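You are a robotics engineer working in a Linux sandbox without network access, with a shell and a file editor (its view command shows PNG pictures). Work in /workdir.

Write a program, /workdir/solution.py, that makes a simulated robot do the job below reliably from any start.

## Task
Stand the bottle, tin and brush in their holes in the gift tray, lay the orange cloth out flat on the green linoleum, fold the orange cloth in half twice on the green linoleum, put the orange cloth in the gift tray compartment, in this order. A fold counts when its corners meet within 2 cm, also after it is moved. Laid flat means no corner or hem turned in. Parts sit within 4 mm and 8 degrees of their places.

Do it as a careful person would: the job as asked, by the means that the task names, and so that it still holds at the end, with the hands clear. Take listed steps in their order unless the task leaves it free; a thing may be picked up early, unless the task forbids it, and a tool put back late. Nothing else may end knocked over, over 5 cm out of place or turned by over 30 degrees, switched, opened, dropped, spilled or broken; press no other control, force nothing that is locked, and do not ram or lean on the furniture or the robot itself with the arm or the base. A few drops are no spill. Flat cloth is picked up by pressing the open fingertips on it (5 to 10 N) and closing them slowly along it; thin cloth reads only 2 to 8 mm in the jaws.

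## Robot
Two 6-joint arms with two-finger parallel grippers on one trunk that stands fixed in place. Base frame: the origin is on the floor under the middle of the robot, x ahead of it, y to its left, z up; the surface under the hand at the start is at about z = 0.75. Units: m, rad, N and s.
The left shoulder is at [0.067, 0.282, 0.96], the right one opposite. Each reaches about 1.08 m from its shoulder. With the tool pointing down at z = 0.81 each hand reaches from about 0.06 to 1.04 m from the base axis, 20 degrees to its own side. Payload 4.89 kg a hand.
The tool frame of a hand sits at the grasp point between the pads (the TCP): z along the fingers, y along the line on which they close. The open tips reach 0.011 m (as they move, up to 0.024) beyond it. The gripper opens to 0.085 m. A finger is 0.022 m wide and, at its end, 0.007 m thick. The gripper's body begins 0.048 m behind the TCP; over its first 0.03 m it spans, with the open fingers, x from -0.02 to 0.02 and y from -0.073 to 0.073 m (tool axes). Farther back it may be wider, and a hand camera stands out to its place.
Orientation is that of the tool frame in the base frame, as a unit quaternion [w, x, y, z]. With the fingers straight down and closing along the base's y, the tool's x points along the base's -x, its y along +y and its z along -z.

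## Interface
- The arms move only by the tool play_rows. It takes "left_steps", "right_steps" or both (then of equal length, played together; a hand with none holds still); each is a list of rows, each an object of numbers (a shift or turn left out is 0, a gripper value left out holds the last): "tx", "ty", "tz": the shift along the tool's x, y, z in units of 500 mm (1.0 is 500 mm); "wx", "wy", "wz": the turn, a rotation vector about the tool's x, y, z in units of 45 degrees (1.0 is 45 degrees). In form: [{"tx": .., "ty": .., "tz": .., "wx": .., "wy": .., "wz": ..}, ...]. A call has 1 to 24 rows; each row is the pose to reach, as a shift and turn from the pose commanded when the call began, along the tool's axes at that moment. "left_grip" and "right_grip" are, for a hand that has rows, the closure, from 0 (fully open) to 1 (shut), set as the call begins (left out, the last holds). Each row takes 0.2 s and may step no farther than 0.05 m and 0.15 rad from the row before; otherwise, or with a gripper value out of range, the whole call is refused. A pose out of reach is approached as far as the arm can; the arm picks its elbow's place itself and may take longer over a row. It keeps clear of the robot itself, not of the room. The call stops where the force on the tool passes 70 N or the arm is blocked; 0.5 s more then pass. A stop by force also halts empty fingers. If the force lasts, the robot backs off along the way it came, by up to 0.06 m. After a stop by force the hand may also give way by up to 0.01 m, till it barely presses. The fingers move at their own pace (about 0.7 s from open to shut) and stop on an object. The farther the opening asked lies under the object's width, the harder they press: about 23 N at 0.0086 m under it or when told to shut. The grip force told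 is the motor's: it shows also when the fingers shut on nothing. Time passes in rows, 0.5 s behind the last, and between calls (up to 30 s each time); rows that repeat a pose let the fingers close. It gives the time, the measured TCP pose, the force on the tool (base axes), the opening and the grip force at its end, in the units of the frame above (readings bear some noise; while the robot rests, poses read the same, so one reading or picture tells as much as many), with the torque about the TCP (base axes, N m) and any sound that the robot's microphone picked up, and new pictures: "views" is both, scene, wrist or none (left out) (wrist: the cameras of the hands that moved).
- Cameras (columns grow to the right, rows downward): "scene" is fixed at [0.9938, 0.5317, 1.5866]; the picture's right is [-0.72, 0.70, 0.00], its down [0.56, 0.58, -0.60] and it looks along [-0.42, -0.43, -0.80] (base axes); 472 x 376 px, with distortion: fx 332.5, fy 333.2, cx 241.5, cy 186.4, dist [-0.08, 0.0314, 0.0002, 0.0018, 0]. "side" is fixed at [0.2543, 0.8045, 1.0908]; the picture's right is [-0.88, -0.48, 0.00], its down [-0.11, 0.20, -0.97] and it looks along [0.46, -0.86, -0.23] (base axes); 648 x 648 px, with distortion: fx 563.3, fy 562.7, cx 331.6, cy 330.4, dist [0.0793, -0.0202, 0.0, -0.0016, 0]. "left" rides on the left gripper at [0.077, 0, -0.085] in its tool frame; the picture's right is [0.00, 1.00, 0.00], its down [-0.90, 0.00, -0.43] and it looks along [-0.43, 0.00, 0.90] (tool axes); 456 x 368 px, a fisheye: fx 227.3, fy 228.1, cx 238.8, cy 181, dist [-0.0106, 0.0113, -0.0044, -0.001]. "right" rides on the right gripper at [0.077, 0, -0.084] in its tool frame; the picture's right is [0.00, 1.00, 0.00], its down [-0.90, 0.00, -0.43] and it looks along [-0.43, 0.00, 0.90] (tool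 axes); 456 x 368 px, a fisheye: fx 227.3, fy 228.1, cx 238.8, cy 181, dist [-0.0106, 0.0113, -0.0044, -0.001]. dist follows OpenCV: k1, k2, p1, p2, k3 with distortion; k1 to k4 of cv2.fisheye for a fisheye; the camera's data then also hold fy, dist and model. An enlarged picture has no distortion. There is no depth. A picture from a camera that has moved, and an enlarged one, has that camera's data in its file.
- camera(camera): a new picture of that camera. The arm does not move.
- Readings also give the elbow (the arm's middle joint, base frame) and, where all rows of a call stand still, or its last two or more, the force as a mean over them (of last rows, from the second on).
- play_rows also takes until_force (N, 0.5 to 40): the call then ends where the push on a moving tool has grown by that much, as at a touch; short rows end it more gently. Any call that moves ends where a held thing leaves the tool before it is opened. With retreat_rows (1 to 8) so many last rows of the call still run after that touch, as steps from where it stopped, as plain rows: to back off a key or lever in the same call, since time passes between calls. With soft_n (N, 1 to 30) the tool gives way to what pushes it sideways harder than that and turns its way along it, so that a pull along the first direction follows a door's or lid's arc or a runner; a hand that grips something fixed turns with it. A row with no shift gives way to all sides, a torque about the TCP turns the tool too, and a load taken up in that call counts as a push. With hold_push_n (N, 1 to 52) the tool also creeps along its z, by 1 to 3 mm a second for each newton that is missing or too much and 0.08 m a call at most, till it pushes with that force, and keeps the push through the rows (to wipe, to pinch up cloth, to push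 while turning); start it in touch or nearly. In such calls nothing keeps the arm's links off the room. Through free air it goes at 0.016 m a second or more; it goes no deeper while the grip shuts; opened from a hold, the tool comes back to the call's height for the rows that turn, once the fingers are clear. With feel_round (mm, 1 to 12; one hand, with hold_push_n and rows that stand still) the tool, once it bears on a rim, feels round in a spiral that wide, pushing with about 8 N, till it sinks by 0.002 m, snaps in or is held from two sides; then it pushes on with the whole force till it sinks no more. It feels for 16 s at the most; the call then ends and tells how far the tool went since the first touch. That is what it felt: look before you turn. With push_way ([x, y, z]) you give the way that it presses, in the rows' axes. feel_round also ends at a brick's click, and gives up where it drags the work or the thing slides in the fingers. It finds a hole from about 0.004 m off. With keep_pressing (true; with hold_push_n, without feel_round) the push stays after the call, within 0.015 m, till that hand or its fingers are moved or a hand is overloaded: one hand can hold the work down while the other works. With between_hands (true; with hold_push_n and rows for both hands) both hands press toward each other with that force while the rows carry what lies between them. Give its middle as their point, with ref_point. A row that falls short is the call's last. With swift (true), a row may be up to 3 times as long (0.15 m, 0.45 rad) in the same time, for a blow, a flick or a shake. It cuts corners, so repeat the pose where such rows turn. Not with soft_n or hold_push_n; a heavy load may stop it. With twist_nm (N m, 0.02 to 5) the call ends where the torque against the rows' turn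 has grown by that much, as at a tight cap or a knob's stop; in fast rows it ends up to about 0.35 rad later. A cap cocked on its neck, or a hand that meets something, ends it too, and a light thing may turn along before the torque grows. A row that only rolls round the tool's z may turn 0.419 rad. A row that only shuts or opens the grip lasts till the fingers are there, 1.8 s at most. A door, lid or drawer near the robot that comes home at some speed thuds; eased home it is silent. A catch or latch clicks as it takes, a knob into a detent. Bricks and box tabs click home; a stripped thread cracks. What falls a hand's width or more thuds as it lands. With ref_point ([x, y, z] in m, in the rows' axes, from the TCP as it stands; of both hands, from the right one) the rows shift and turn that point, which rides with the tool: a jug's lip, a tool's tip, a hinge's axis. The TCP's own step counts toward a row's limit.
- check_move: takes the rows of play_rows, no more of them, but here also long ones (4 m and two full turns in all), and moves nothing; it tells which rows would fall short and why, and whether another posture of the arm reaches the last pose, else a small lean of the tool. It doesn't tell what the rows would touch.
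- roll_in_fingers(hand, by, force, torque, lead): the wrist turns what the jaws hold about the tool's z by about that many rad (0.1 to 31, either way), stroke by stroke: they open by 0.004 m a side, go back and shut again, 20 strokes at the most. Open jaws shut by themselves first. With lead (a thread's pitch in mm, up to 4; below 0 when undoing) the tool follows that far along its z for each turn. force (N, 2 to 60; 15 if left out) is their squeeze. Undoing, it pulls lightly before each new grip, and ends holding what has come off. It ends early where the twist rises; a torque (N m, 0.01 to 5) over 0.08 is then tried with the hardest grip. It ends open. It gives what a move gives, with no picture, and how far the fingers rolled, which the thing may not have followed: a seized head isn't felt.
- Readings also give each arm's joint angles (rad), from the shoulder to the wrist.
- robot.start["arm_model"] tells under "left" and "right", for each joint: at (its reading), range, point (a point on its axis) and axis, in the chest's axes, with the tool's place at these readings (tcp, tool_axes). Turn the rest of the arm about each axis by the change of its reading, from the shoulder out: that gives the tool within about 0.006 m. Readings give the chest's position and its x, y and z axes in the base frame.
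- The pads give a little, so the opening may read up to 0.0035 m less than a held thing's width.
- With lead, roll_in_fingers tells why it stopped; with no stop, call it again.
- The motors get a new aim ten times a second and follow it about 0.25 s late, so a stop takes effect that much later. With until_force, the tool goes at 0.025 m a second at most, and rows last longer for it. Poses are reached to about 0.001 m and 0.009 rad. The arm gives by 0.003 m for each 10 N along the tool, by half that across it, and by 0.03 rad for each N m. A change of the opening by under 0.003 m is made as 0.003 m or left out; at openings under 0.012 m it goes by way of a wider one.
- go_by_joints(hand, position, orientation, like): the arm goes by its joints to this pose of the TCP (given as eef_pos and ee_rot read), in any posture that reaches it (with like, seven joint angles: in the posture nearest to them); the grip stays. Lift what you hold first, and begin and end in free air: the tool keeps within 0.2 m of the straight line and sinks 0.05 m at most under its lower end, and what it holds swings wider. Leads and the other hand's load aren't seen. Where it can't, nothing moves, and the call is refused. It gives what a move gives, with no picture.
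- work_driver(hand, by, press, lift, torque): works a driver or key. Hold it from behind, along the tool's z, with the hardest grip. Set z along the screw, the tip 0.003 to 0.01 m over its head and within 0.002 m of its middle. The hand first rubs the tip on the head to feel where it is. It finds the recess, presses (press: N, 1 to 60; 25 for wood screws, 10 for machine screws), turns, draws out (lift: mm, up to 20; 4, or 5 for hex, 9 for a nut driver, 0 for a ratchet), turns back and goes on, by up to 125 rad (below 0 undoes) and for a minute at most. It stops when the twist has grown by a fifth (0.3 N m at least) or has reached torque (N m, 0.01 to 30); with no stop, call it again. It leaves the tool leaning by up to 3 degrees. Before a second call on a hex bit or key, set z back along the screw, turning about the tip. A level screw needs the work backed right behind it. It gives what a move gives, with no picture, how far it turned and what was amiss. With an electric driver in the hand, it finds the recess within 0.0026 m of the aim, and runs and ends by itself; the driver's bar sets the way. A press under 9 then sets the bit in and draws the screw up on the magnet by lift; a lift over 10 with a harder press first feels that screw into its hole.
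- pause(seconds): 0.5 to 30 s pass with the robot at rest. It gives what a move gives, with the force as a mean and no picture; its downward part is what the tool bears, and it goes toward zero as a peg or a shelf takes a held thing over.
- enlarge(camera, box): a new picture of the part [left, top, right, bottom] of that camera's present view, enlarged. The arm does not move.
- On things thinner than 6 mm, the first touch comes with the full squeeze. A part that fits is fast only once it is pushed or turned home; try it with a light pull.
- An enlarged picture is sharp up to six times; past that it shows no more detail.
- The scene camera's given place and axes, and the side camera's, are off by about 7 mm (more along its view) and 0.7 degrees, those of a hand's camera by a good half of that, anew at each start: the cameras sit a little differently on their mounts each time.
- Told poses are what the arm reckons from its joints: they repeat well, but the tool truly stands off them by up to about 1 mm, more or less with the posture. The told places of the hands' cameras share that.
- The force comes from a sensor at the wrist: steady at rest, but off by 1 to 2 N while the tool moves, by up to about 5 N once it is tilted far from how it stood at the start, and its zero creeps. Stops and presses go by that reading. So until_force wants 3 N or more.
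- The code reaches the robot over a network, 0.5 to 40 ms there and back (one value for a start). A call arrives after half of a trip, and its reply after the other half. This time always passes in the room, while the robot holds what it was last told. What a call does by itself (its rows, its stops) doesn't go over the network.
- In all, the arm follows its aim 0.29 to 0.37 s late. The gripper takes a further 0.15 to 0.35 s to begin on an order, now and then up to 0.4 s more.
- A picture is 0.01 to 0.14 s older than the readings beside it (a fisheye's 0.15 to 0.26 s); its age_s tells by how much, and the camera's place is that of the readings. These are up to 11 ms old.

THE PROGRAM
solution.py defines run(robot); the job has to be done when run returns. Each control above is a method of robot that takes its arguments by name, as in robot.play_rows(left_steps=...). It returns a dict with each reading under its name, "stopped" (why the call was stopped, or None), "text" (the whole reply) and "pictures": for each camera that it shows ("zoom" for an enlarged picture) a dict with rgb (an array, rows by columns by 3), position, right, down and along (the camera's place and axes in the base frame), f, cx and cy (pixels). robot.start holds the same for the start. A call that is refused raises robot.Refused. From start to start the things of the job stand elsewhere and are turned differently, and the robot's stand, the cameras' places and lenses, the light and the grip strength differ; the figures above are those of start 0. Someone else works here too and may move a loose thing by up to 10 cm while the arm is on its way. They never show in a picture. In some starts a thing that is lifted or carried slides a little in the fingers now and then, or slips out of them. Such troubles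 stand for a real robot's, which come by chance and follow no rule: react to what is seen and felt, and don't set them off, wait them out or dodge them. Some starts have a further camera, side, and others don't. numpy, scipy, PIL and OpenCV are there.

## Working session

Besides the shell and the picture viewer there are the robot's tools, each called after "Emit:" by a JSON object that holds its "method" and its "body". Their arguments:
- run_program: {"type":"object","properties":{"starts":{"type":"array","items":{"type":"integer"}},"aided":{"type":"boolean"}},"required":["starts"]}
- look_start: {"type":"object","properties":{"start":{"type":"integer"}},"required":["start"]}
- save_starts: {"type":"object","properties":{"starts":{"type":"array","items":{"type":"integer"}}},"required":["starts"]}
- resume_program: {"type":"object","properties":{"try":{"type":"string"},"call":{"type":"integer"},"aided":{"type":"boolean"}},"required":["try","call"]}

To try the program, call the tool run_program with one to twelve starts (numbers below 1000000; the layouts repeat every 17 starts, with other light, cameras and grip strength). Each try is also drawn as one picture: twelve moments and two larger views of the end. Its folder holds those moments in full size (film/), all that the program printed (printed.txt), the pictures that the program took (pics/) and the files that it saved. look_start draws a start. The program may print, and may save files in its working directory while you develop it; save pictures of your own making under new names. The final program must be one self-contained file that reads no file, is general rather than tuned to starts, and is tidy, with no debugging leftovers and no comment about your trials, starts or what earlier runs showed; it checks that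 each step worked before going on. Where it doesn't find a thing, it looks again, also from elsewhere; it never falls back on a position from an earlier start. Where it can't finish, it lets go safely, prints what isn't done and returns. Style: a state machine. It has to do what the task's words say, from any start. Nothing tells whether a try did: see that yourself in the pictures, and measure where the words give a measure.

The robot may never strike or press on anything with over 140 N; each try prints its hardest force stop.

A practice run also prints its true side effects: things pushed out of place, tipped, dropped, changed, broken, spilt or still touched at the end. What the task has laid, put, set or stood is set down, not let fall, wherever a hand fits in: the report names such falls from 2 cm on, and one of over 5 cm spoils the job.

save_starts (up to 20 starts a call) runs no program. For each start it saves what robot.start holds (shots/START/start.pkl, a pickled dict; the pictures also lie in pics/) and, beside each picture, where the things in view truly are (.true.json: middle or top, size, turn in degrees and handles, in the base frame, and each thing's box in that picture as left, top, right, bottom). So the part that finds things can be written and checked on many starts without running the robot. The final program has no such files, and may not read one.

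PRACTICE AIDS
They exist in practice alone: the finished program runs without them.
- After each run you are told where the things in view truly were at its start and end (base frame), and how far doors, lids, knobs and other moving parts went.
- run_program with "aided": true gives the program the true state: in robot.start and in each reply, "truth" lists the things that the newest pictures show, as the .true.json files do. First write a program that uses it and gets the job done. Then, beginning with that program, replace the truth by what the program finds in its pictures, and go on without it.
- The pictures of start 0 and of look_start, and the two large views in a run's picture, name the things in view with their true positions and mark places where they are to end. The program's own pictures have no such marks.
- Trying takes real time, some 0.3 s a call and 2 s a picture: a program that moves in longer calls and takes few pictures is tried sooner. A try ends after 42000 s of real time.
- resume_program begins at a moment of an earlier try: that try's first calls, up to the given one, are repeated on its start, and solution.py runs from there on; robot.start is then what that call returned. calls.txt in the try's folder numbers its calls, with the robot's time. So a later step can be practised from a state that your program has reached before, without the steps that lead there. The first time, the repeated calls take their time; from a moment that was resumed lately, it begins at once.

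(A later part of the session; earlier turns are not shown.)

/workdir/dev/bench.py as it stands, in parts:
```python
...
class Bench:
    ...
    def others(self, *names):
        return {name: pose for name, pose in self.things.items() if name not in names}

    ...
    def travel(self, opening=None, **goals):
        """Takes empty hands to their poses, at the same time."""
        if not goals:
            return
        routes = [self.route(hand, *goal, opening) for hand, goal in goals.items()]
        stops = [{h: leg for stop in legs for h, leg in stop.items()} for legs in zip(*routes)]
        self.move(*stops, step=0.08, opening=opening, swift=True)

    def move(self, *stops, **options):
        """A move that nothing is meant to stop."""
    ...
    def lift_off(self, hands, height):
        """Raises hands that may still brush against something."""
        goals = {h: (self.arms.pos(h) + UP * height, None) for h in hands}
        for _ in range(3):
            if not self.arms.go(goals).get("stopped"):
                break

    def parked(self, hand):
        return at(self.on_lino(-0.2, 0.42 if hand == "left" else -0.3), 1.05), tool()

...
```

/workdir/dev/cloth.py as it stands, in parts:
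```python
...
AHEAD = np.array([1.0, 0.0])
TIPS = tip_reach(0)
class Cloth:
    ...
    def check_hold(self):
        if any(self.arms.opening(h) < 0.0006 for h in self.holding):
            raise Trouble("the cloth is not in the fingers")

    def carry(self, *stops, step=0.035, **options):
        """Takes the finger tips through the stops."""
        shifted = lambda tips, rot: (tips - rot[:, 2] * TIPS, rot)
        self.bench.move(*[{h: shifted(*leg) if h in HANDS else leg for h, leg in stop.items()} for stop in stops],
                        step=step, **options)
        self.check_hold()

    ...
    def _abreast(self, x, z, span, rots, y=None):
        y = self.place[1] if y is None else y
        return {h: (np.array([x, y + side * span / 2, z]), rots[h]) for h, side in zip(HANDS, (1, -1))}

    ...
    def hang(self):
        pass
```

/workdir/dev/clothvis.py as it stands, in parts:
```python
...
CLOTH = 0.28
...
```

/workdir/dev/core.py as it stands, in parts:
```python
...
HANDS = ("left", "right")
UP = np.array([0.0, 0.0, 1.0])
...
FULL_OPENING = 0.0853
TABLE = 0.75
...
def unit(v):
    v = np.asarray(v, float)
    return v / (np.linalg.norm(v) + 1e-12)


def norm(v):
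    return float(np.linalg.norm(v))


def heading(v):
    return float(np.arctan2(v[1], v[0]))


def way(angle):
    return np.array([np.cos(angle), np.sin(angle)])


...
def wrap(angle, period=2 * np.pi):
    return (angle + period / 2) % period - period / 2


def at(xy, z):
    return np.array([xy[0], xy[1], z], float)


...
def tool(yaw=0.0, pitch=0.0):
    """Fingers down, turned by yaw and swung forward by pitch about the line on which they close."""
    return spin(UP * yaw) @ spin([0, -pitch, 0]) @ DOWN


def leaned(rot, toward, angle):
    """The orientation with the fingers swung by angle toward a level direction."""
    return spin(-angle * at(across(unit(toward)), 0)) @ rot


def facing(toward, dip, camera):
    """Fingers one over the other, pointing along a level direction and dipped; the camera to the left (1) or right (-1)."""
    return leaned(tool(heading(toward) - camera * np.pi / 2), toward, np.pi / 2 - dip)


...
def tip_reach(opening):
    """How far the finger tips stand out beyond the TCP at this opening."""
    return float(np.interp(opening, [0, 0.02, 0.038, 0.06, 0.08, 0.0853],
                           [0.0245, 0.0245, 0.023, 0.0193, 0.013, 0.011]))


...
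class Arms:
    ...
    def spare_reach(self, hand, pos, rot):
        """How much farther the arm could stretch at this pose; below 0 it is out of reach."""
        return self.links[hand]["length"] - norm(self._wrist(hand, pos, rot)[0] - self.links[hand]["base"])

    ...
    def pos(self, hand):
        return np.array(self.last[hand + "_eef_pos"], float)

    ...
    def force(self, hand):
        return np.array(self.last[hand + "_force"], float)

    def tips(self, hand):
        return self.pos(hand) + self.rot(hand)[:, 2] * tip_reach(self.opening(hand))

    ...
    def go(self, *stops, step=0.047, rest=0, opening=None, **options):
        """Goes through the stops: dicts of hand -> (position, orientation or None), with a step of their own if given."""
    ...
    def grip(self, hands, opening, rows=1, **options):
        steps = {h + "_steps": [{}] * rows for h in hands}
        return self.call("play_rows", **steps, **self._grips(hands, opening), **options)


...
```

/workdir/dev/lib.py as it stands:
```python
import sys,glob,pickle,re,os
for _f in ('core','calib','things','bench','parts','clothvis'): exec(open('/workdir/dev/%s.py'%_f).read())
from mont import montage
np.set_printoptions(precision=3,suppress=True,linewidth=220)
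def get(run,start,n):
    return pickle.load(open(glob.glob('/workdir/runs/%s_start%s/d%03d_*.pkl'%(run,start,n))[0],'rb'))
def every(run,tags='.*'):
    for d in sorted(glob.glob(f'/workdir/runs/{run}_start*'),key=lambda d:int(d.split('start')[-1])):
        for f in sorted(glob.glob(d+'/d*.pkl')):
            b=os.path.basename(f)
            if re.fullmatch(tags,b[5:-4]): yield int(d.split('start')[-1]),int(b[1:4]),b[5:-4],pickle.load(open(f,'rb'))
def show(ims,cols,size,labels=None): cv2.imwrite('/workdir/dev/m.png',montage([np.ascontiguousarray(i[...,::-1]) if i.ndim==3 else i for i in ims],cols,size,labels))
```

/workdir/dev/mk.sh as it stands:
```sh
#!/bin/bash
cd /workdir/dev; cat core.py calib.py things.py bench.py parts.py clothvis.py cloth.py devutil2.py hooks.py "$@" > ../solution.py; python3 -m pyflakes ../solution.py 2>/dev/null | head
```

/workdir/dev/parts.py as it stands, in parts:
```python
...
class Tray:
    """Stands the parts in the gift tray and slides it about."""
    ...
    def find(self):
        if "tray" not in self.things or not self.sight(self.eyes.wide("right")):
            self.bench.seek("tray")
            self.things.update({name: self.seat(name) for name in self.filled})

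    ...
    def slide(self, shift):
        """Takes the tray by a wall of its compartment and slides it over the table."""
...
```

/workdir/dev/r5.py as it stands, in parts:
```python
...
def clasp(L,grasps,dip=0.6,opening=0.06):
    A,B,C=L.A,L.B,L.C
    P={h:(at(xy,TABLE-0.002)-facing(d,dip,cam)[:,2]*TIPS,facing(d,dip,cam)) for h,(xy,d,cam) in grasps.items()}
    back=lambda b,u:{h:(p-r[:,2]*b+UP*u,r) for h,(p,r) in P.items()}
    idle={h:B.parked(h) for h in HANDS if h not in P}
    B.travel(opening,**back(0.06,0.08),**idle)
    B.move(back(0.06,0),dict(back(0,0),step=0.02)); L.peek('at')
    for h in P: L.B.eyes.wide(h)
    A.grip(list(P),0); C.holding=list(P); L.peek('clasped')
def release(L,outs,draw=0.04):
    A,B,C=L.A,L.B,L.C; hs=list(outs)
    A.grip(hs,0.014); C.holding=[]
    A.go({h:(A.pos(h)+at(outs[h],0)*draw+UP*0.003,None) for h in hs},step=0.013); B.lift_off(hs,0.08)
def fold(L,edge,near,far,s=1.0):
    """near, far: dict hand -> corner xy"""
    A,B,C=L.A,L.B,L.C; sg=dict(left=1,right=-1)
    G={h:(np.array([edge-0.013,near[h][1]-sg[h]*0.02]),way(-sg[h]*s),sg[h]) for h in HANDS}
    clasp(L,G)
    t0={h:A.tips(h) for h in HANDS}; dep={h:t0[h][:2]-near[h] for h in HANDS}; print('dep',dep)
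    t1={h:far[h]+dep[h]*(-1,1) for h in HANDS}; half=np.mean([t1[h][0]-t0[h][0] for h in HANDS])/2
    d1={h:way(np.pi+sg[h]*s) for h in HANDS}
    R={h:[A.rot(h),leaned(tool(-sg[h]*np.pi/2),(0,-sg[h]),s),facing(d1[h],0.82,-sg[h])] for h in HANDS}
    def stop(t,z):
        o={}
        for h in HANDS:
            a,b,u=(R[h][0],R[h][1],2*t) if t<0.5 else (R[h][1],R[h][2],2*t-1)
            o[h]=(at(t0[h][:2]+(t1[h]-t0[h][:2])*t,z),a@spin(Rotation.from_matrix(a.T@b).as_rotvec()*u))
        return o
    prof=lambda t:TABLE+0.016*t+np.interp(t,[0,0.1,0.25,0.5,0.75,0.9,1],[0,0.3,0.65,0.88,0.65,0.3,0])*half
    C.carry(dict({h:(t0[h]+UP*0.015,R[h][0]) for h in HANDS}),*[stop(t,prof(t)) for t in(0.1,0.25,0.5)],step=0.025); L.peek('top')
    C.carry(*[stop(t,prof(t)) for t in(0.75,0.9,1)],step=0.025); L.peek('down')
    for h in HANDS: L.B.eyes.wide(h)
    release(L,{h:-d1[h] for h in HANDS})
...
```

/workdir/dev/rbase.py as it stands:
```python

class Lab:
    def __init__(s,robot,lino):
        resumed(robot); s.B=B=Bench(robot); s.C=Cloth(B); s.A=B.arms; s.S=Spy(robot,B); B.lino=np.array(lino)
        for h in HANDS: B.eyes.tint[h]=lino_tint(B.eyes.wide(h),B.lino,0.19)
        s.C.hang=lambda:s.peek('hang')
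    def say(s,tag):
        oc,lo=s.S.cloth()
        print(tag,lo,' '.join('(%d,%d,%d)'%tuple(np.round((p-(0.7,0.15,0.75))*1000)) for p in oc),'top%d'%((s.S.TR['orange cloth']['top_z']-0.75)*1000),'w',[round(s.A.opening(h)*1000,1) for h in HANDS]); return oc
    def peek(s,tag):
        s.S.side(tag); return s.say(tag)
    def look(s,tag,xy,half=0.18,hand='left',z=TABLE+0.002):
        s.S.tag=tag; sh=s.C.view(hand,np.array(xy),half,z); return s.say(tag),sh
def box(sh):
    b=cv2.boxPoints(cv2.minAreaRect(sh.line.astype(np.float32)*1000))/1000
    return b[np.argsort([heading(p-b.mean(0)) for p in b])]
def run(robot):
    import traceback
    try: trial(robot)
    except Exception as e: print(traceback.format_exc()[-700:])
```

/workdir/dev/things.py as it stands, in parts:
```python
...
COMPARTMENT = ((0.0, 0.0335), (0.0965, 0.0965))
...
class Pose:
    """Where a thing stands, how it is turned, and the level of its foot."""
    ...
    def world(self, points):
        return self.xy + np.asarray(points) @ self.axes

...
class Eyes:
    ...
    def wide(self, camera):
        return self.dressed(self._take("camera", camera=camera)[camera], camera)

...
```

Emit:
{"method": "resume_program", "body": {"try": "012_start41", "call": 116, "aided": true}}

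```text
start 41: the program ran to its end; ended at 171 s after 147 calls; force stops 0; side effects: none; picture: runs/018_start41/film.png
truly, at the start (base frame, m): oak gift tray middle [0.848, -0.09, 0.765], turned -27.0 degrees; oil bottle middle [0.595, -0.316, 0.794], turned -176.0 degrees; beeswax tin middle [0.641, -0.081, 0.765], turned -88.0 degrees; wax brush middle [0.591, -0.161, 0.77], turned 24.0 degrees; orange cloth middle [0.714, 0.407, 0.765], its own corners [[0.634, 0.353, 0.751], [0.7, 0.383, 0.751], [0.766, 0.515, 0.751], [0.757, 0.328, 0.751]], 29% lying open; green linoleum top [0.74, 0.12, 0.75], turned -90.0 degrees; gift tray compartment top [0.863, -0.061, 0.755], turned -27.0 degrees; walnut finial middle [0.72, -0.48, 0.993], turned -90.0 degrees; chair spindle middle [0.72, -0.51, 0.904], turned -90.0 degrees; crest rail middle [0.72, -0.54, 0.968], turned -90.0 degrees
truly, at the end (base frame, m): oak gift tray middle [0.945, -0.146, 0.765], turned -27.0 degrees; oil bottle middle [0.595, -0.316, 0.794], turned -176.0 degrees; beeswax tin middle [0.641, -0.081, 0.765], turned -88.0 degrees; wax brush middle [0.591, -0.161, 0.77], turned 24.0 degrees; orange cloth middle [0.708, 0.149, 0.751], its own corners [[0.839, 0.006, 0.751], [0.567, 0.025, 0.751], [0.573, 0.291, 0.751], [0.846, 0.281, 0.751]], 99% lying open; green linoleum top [0.74, 0.12, 0.75], turned -90.0 degrees; gift tray compartment top [0.959, -0.117, 0.755], turned -27.0 degrees; walnut finial middle [0.72, -0.48, 0.993], turned -90.0 degrees; chair spindle middle [0.72, -0.51, 0.904], turned -90.0 degrees; doll chair middle [0.67, -0.54, 0.871], turned -90.0 degrees; crest rail middle [0.72, -0.54, 0.968], turned -90.0 degrees; chair spindle middle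 [0.72, -0.54, 0.904], turned -90.0 degrees; chair spindle middle [0.72, -0.57, 0.904], turned -90.0 degrees; walnut finial middle [0.72, -0.6, 0.993], turned -90.0 degrees; scrap tray middle [0.91, -0.37, 0.765], turned -90.0 degrees
left 1 0.26 bb. b.. 66. 666 
left 1 0.04 b.. ... ... 6.. 
left 1 -0.06 ... ... ... ... 
left -1 0.26 bb. b.. ... ... 
left -1 0.04 b.. ... ... ... 
left -1 -0.06 ... ... ... ... 
right 1 0.1 ... ... ... ... 
right 1 0.0 ... ... ... ... 
right 1 -0.2 b.. b.. ... ... 
right -1 0.1 ... ... ... ... 
right -1 0.0 ... ... ... ... 
right -1 -0.2 b.. b.. 6.. 666
```

```bash
cd /workdir; python3 - <<'EOF'
s=open('dev/r5.py').read()
s=s.replace("way(-sg[h]*s),sg[h])","way(-sg[h]*s),-sg[h])").replace("leaned(tool(-sg[h]*np.pi/2),(0,-sg[h]),s),facing(d1[h],0.82,-sg[h])","leaned(tool(sg[h]*np.pi/2),(0,-sg[h]),0.75),facing(d1[h],0.82,sg[h])")
s=s.replace("TABLE-0.002","TABLE-0.005")
open('dev/r5.py','w').write(s)
EOF
dev/mk.sh rbase.py r5.py
```

```text
(no output)
```

Emit:
{"method": "resume_program", "body": {"try": "012_start41", "call": 116, "aided": true}}

```text
start 41: the program ran to its end; ended at 236 s after 62 calls; force stops 0; side effects: none; picture: runs/019_start41/film.png
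truly, at the start (base frame, m): oak gift tray middle [0.848, -0.09, 0.765], turned -27.0 degrees; oil bottle middle [0.595, -0.316, 0.794], turned -176.0 degrees; beeswax tin middle [0.641, -0.081, 0.765], turned -88.0 degrees; wax brush middle [0.591, -0.161, 0.77], turned 24.0 degrees; orange cloth middle [0.714, 0.407, 0.765], its own corners [[0.634, 0.353, 0.751], [0.7, 0.383, 0.751], [0.766, 0.515, 0.751], [0.757, 0.328, 0.751]], 29% lying open; green linoleum top [0.74, 0.12, 0.75], turned -90.0 degrees; gift tray compartment top [0.863, -0.061, 0.755], turned -27.0 degrees; walnut finial middle [0.72, -0.48, 0.993], turned -90.0 degrees; chair spindle middle [0.72, -0.51, 0.904], turned -90.0 degrees; crest rail middle [0.72, -0.54, 0.968], turned -90.0 degrees
truly, at the end (base frame, m): oak gift tray middle [0.945, -0.146, 0.765], turned -27.0 degrees; oil bottle middle [0.595, -0.316, 0.794], turned -176.0 degrees; beeswax tin middle [0.641, -0.081, 0.765], turned -88.0 degrees; wax brush middle [0.591, -0.161, 0.77], turned 24.0 degrees; orange cloth middle [0.595, 0.094, 0.755], its own corners [[0.52, 0.108, 0.75], [0.516, 0.089, 0.754], [0.504, 0.117, 0.733], [0.546, 0.085, 0.759]], 29% lying open; green linoleum top [0.74, 0.12, 0.75], turned -90.0 degrees; gift tray compartment top [0.959, -0.117, 0.755], turned -27.0 degrees; walnut finial middle [0.72, -0.48, 0.993], turned -90.0 degrees; chair spindle middle [0.72, -0.51, 0.904], turned -90.0 degrees; crest rail middle [0.72, -0.54, 0.968], turned -90.0 degrees; chair spindle middle [0.72, -0.54, 0.904], turned -90.0 degrees; doll chair middle [0.67, -0.54, 0.871], turned -90.0 degrees
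0 0.99 (139,-144,1) (-133,-125,1) (-127,141,1) (146,131,1) top9 w [85.1, 85.1]
g1 0.95 (81,-152,1) (-185,-152,-14) (-181,116,-25) (70,122,1) top7 w [84.8, 85.1]
at 0.95 (81,-152,1) (-185,-152,-14) (-181,116,-25) (70,122,1) top7 w [59.9, 60.5]
clasped 0.95 (77,-153,1) (-177,-144,6) (-170,100,-2) (67,121,1) top13 w [4.5, 2.5]
dep {'left': array([ 0.003, -0.022]), 'right': array([0.007, 0.021])}
top 0.53 (74,-152,1) (-52,-145,116) (-55,104,106) (66,121,1) top128 w [2.0, 2.0]
down 0.5 (74,-152,1) (73,-141,24) (61,105,16) (67,121,1) top33 w [2.0, 2.0]
f1 0.54 (74,-152,1) (85,-140,10) (85,119,13) (70,122,1) top13 w [84.8, 84.8]
g2 0.52 (77,-3,1) (63,11,10) (-191,22,-16) (-177,2,-26) top11 w [85.1, 84.8]
[[0.513 0.029]
 [0.775 0.025]
 [0.778 0.172]
 [0.515 0.176]]
at 0.52 (77,-3,1) (63,11,10) (-191,22,-15) (-177,2,-26) top11 w [59.9, 59.9]
clasped 0.51 (75,-2,1) (62,11,11) (-179,5,2) (-171,3,-23) top11 w [4.5, 3.6]
dep {'left': array([ 0.007, -0.022]), 'right': array([0.009, 0.022])}
top 0.29 (72,0,1) (59,13,10) (-52,3,113) (-59,1,81) top133 w [2.5, 2.5]
down 0.26 (73,1,1) (59,13,11) (72,1,19) (36,-5,7) top30 w [2.0, 2.5]
f2 0.29 (73,1,1) (61,15,9) (95,18,1) (39,-9,8) top26 w [85.1, 85.1]
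g3 0.29 (-180,-42,0) (-184,-61,4) (-196,-33,-17) (-154,-65,9) top26 w [85.1, 85.1]
```

```bash
cd /workdir; export PYTHONPATH=$PYTHONPATH:/workdir/dev:/workdir; R=$(ls runs | tail -1 | cut -c1-3); python3 dev/v.py $R '.*' 300 6 all 4-99
```

```text
21
```

View /workdir/dev/m.png

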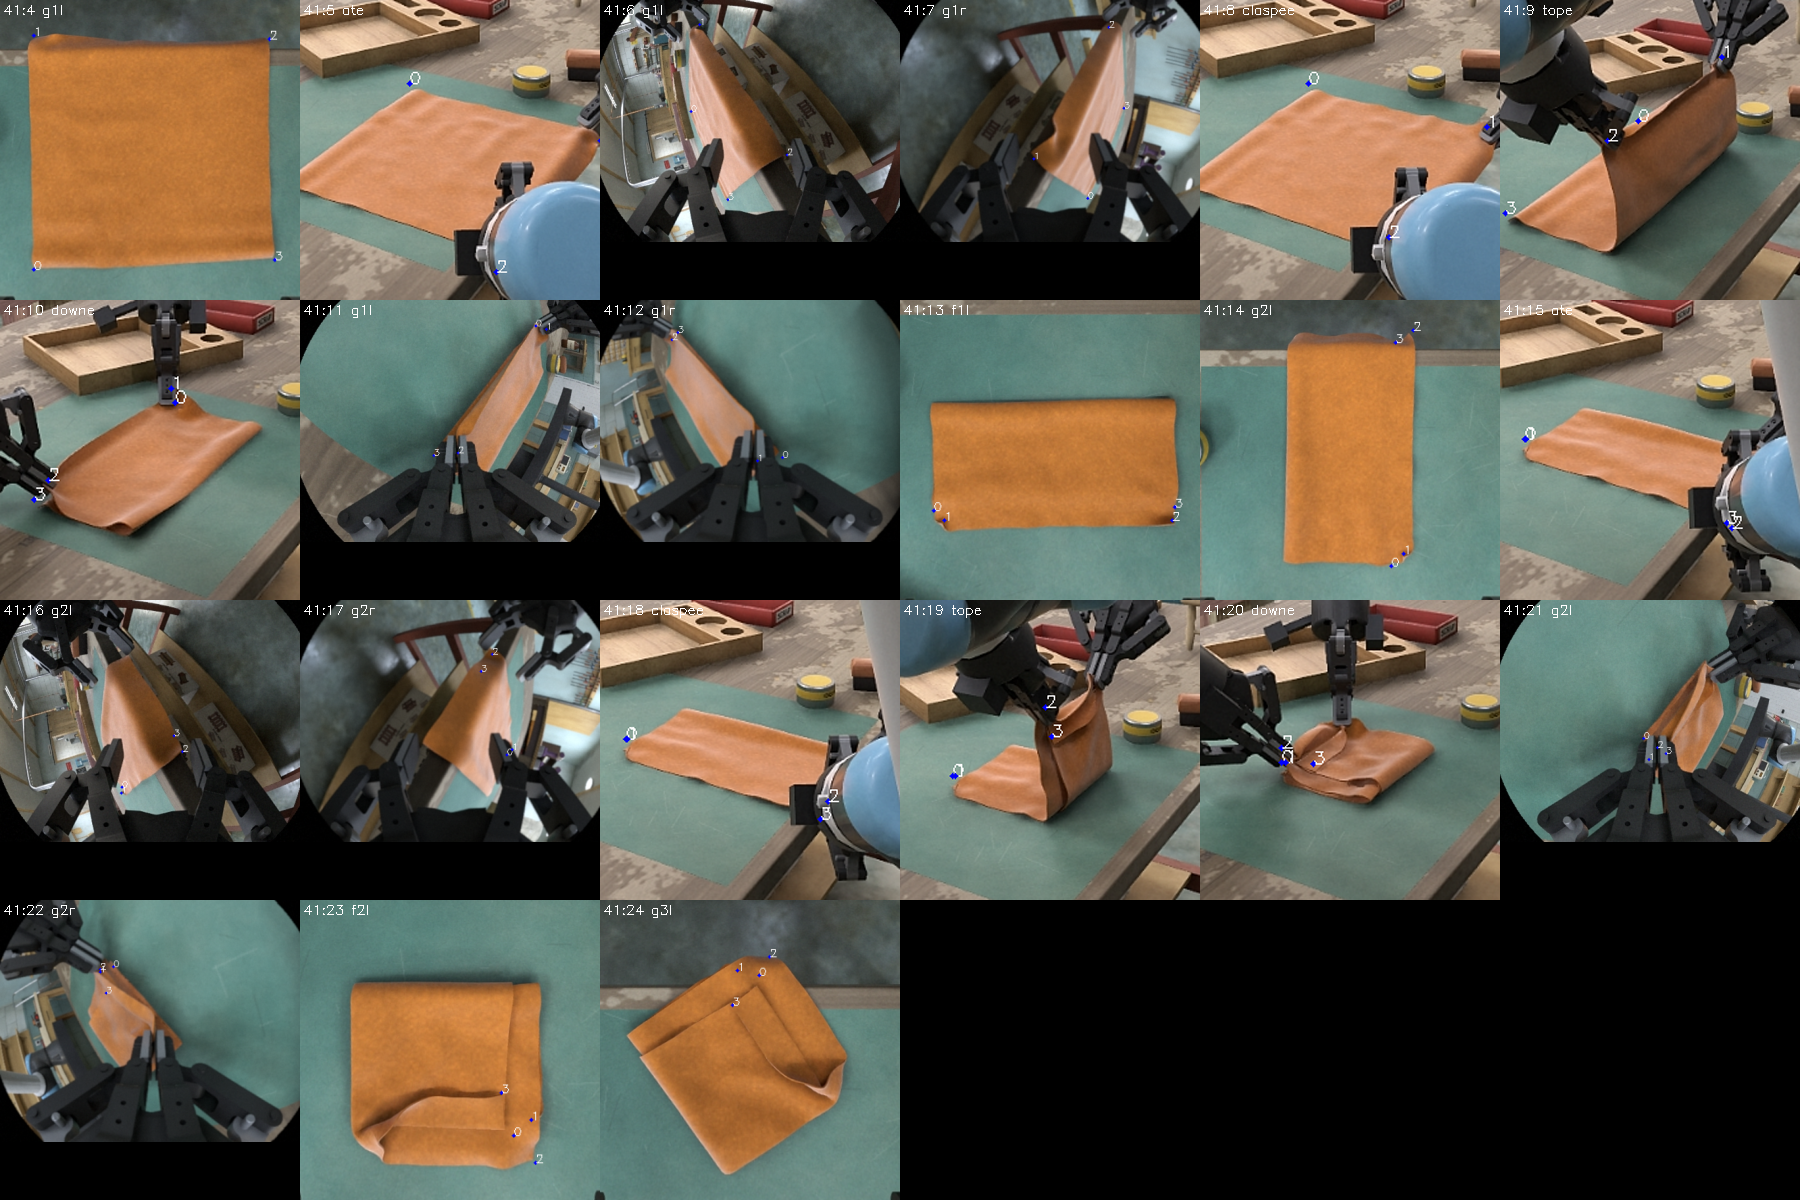

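```bash
cd /workdir
cat > dev/fold.py <<'EOF'


SIDE = dict(left=1, right=-1)


class Folder(Cloth):
    def press(self, hands, force):
        """Lets hands that hover just over the cloth sink until they bear on it."""
        free = {h: self.arms.force(h)[2] for h in hands}
        for _ in range(4):
            self.arms.grip(hands, None, 3, hold_push_n=force)
            if all(self.arms.force(h)[2] - free[h] > 0.55 * force for h in hands):
                break

    def glide(self, start, end, turn, opening=0.06):
        """Presses on the cloth at start and slides it as a whole, turning it."""
        arms, z = self.arms, TABLE + tip_reach(opening)
        hand = max(HANDS, key=lambda h: min(arms.spare_reach(h, at(xy, z + 0.05), tool()) for xy in (start, end)))
        idle = {h: self.bench.parked(h) for h in HANDS if h != hand}
        self.bench.travel(opening, **{hand: (at(start, z + 0.06), tool(-turn / 2))}, **idle)
        self.bench.move({hand: (at(start, z + 0.025), None)}, {hand: (at(start, z + 0.007), None), "step": 0.009})
        self.press([hand], 6)
        arms.go({hand: (at(end, arms.pos(hand)[2]), tool(turn / 2))}, step=0.014, rest=1, hold_push_n=6)
        self.bench.lift_off([hand], 0.05)

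    def fold(self, left, right, opening, splay, over_edge=False):
        arms, line = self.arms, unit(left - right)
        spots = dict(left=left - line * 0.02, right=right + line * 0.02)
        grasp = lambda h, turn: leaned(tool(turn - SIDE[h] * np.pi / 2), -SIDE[h] * way(turn + np.pi / 2), splay)
        rots = {h: grasp(h, heading(line) - np.pi / 2) for h in HANDS}
        raised = lambda by, **step: dict({h: (at(spots[h], TABLE + by + 0.011 * splay) - rots[h][:, 2] * tip_reach(opening), rots[h]) for h in HANDS}, **step)
        self.bench.travel(opening, **raised(0.06))
        self.bench.move(raised(0.025), raised(0.007, step=0.009))
        self.press(HANDS, 7)
        for rest in np.linspace(opening, 0, int(opening / 0.02) + 2)[1:]:
            arms.grip(HANDS, rest, 1, hold_push_n=7)
        self.holding = list(HANDS)
        self.bench.move({h: (arms.pos(h) + UP * 0.008, None) for h in HANDS})
        self.check_hold(); self.hang()
        span, length = norm(spots["left"] - spots["right"]), CLOTH / 2 - opening / 2 + 0.012
        y = (left + right)[1] / 2
        if over_edge:
            edge = self.bench.lino[0] - 0.205
            leant = lambda a: {h: leaned(grasp(h, 0), AHEAD, a) for h in HANDS}
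            top = TABLE + length + 0.025
            self.carry({h: (at(arms.tips(h), top), rots[h]) for h in HANDS}, self._abreast(edge - 0.04, top, span, leant(0), y), step=0.025, rest=3)
            self.carry(self._abreast(edge - 0.04, TABLE + 0.06, span, leant(0), y), rest=1)
            self.hang()
            self.carry(self._abreast(edge + 0.03, TABLE + 0.045, span, leant(-0.5), y), self._abreast(edge + length + 0.02, TABLE + 0.016, span, leant(-0.7), y), step=0.02)
            self.release(HANDS, AHEAD, opening / 2 + 0.012)
            return
        leant = {h: leaned(grasp(h, 0), AHEAD, self.lean) for h in HANDS}
        near, top = self.bench.lino[0] - 0.145 + opening / 2, TABLE + length + 0.02
        self.carry({h: (at(arms.tips(h), top), rots[h]) for h in HANDS}, self._abreast(near + 0.24, top, span, leant, y), step=0.03, rest=2)
        self.hang()
        self.carry(self._abreast(near + 0.11, top - 0.05, span, leant, y), self._abreast(near, TABLE + 0.015, span, leant, y), step=0.035)
        self.release(HANDS, -AHEAD, opening / 2 + 0.012)

    def scoop(self, hand, xy, dip=0.35):
        """Takes what overhangs the table's near edge at xy by its faces, lifting it on the lower finger."""
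        arms, rot = self.arms, facing(AHEAD, dip, SIDE[hand] * -1)
        down = rot[:, 1] * -np.sign(rot[2, 1])
        pose = lambda out, z, w: {hand: (at(xy - AHEAD * out, TABLE + z) - rot[:, 2] * tip_reach(w) - down * w / 2, rot)}
        idle = {h: self.bench.parked(h) for h in HANDS if h != hand}
        self.bench.travel(FULL_OPENING, **pose(0.06, 0.06, FULL_OPENING), **idle)
        self.bench.move(pose(0.07, -0.05, FULL_OPENING), dict(pose(0.012, -0.05, FULL_OPENING), step=0.02))
        self.eyes.wide(hand)
        self.bench.move(pose(0.013, -0.012, FULL_OPENING), step=0.02)
        self.eyes.wide(hand)
        for w, z in ((0.05, -0.008), (0.02, -0.004), (0, 0)):
            arms.go(pose(0.011 if w else 0.008, z, w), rest=2, opening=w)
        self.holding = [hand]
        self.eyes.wide(hand)
        self.check_hold()

    def lay_in(self, hand, depth):
        arms, tray = self.arms, self.bench.things["tray"]
        middle, floor, half = tray.world(COMPARTMENT[0]), TABLE + 0.005, CLOTH / np.sqrt(8)
        length, options = 2 * half - depth, []
        for k in range(4):
            inward = way(tray.yaw + np.pi / 4 + k * np.pi / 2)
            rot = facing(inward, 0.82, -SIDE[hand])
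            end = middle + inward * (0.008 - half + depth)
            path = [at(end + inward * d, floor + z) for d, z in ((length + 0.04, length + 0.04), (length - 0.02, length - 0.005), (length * 0.4, length * 0.5), (0, 0.016))]
            room = min(self.bench.room(hand, p - rot[:, 2] * TIPS, rot, 0.015, self.bench.others("tray")) for p in path)
            options.append((room + 0.005 * inward[0], k, inward, rot, path))
        _, _, inward, rot, path = max(options)
        start, level = arms.tips(hand), facing(AHEAD, 0.82, -SIDE[hand])
        self.carry({hand: (start + UP * 0.02, arms.rot(hand))}, {hand: (start + (0.05, 0, 0.11), level)}, {hand: (at(start + (0.12, 0, 0), path[0][2]), level)}, {hand: (path[0], rot)}, step=0.03, rest=3)
        self.hang()
        self.carry(*[{hand: (p, rot)} for p in path[1:]], step=0.025)
        self.hang()
        arms.grip([hand], 0.014)
        self.holding = []
        arms.go({hand: (arms.pos(hand) + at(-inward * (depth + 0.002), 0.016), None)}, step=0.012)
        self.bench.lift_off([hand], 0.08)
EOF
sed -i 's/s.C=Cloth(B)/s.C=Folder(B)/' dev/rbase.py
cat > dev/r7.py <<'EOF'
def trial(robot):
    L=Lab(robot,(0.74,0.12)); A,B,C=L.A,L.B,L.C; edge=0.535; T=Tray(B)
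    oc,sh=L.look('0',(0.69,0.16),0.17); b=box(sh); c=b.mean(0)
    C.glide(c,np.array([0.72,0.13]),wrap(np.pi-heading(b[3]+b[2]-b[0]-b[1])))
    oc,sh=L.look('g2',(0.72,0.13),0.17); b=box(sh)
    C.fold((b[2]+b[3])/2,(b[0]+b[1])/2,0.08,0.2)
    oc,sh=L.look('f2',(0.67,0.13),0.12); b=box(sh); c=b.mean(0)
    k=b[np.argmin(np.linalg.norm(b-oc[:,:2].mean(0),axis=1))]
    C.glide(c,np.array([edge-0.045+norm(k-c),0.13]),wrap(np.pi-heading(k-c)),0.05)
    oc,sh=L.look('g3',(edge+0.05,0.13),0.13)
    B.things['tray']=Pose((0.945,-0.146),np.radians(-27)); T.find(); T.slide(np.array([-0.097,0.056]))
    C.scoop('right',np.array([edge,0.13])); L.peek('scooped')
    C.lay_in('right',0.037)
    L.look('end',B.things['tray'].world(COMPARTMENT[0]),0.14,'right',TABLE+0.01)
EOF
dev/mk.sh fold.py rbase.py r7.py
```

```text
(no output)
```

Emit:
{"method": "resume_program", "body": {"try": "012_start41", "call": 133, "aided": true}}

```text
start 41: the program ran to its end; ended at 290 s after 71 calls; force stops 0; side effects: none; picture: runs/020_start41/film.png
truly, at the start (base frame, m): oak gift tray middle [0.848, -0.09, 0.765], turned -27.0 degrees; oil bottle middle [0.595, -0.316, 0.794], turned -176.0 degrees; beeswax tin middle [0.641, -0.081, 0.765], turned -88.0 degrees; wax brush middle [0.591, -0.161, 0.77], turned 24.0 degrees; orange cloth middle [0.714, 0.407, 0.765], its own corners [[0.634, 0.353, 0.751], [0.7, 0.383, 0.751], [0.766, 0.515, 0.751], [0.757, 0.328, 0.751]], 29% lying open; green linoleum top [0.74, 0.12, 0.75], turned -90.0 degrees; gift tray compartment top [0.863, -0.061, 0.755], turned -27.0 degrees; walnut finial middle [0.72, -0.48, 0.993], turned -90.0 degrees; chair spindle middle [0.72, -0.51, 0.904], turned -90.0 degrees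; crest rail middle [0.72, -0.54, 0.968], turned -90.0 degrees
truly, at the end (base frame, m): oak gift tray middle [0.851, -0.091, 0.765], turned -27.0 degrees; oil bottle middle [0.594, -0.315, 0.794], turned -173.0 degrees; beeswax tin middle [0.641, -0.081, 0.765], turned -88.0 degrees; wax brush middle [0.591, -0.161, 0.77], turned 24.0 degrees; orange cloth middle [0.872, -0.069, 0.761], its own corners [[0.791, -0.085, 0.765], [0.789, -0.079, 0.765], [0.778, -0.093, 0.756], [0.788, -0.109, 0.763]], 27% lying open; green linoleum top [0.74, 0.12, 0.75], turned -90.0 degrees; gift tray compartment top [0.866, -0.062, 0.755], turned -27.0 degrees; scrap tray middle [0.91, -0.37, 0.765], turned -90.0 degrees; walnut finial middle [0.72, -0.48, 0.993], turned -90.0 degrees
0 0.51 (58,-130,7) (59,-124,4) (60,149,2) (54,147,3) top13 w [85.1, 85.1]
g2 0.51 (160,40,5) (154,42,3) (-116,58,4) (-115,52,4) top12 w [85.1, 85.1]
hang 0.37 (121,46,4) (118,46,2) (-83,53,3) (-76,51,4) top36 w [5.9, 8.4]
hang 0.09 (196,39,36) (198,37,32) (175,51,20) (177,54,35) top155 w [5.6, 7.6]
f2 0.26 (37,40,11) (41,35,12) (44,52,1) (24,59,7) top30 w [84.8, 85.1]
g3 0.27 (-190,-10,9) (-190,-4,11) (-203,-11,-5) (-197,-31,0) top31 w [84.8, 85.1]
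scooped 0.26 (-191,-11,11) (-191,-4,9) (-201,-12,12) (-196,-31,10) top31 w [84.8, 4.5]
hang 0.12 (289,-170,221) (287,-164,220) (281,-175,228) (292,-190,224) top227 w [84.8, 3.9]
hang 0.26 (101,-232,42) (98,-226,41) (93,-237,49) (104,-253,45) top49 w [84.8, 3.9]
end 0.27 (91,-235,15) (89,-229,15) (78,-243,6) (88,-259,13) top46 w [84.8, 85.1]
```

```bash
cd /workdir; export PYTHONPATH=$PYTHONPATH:/workdir/dev:/workdir; R=$(ls runs | tail -1 | cut -c1-3); python3 dev/v.py $R '.*' 300 6 all 4-99
```

```text
16
```

View /workdir/dev/m.png

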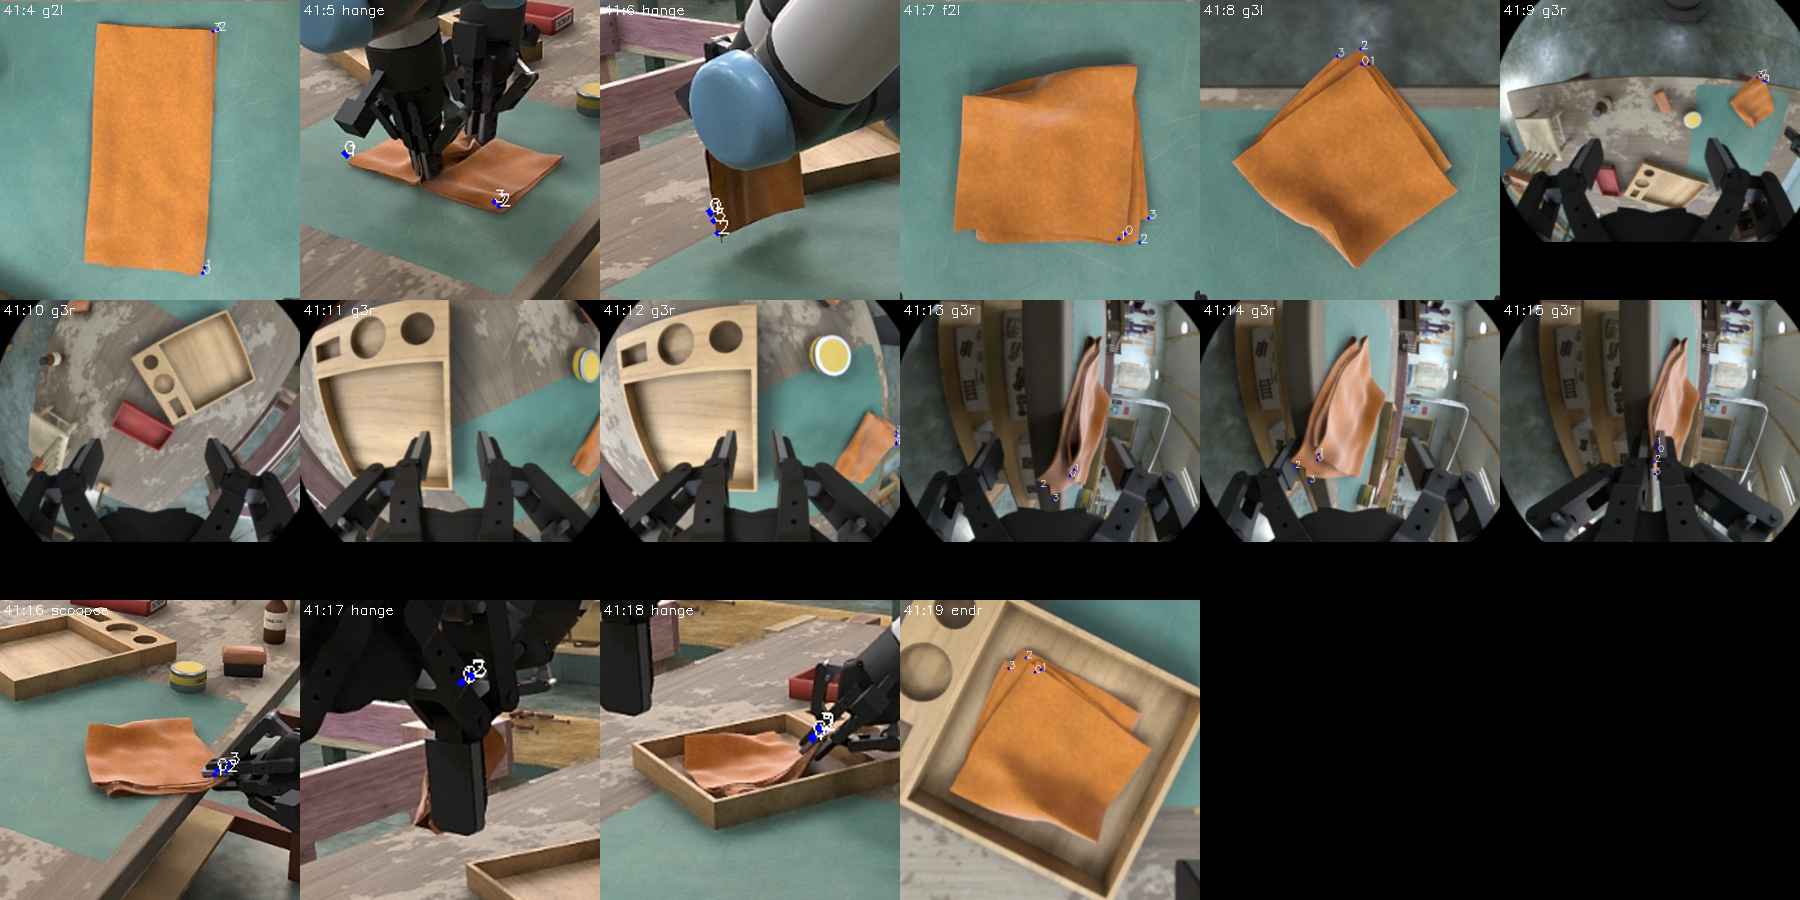

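```bash
cd /workdir; wc -l dev/*.py; cat dev/mk.sh
```

```text
   207 dev/b1.py
    73 dev/base.py
   152 dev/bench.py
    64 dev/c1.py
    60 dev/calib.py
   280 dev/cloth.py
   108 dev/clothvis.py
    21 dev/col.py
   285 dev/core.py
    30 dev/devutil.py
    14 dev/devutil2.py
    23 dev/e1.py
    16 dev/e2.py
    14 dev/e3.py
    28 dev/e4.py
    75 dev/expbase.py
    25 dev/fake.py
    96 dev/fold.py
    36 dev/hooks.py
    41 dev/kin.py
    12 dev/lib.py
    17 dev/ls.py
    16 dev/mont.py
    41 dev/p1.py
   215 dev/parts.py
    34 dev/r1.py
    28 dev/r2.py
    43 dev/r3.py
     6 dev/r4.py
    61 dev/r5.py
    17 dev/r6.py
    14 dev/r7.py
    20 dev/rbase.py
    29 dev/see.py
    20 dev/t1.py
    13 dev/t2.py
    21 dev/t3.py
    23 dev/t4.py
    12 dev/t5.py
    21 dev/t6.py
    26 dev/t7.py
    19 dev/t8.py
    22 dev/t9.py
   233 dev/things.py
    22 dev/v.py
  2633 total
#!/bin/bash
cd /workdir/dev; cat core.py calib.py things.py bench.py parts.py clothvis.py cloth.py devutil2.py hooks.py "$@" > ../solution.py; python3 -m pyflakes ../solution.py 2>/dev/null | head
```

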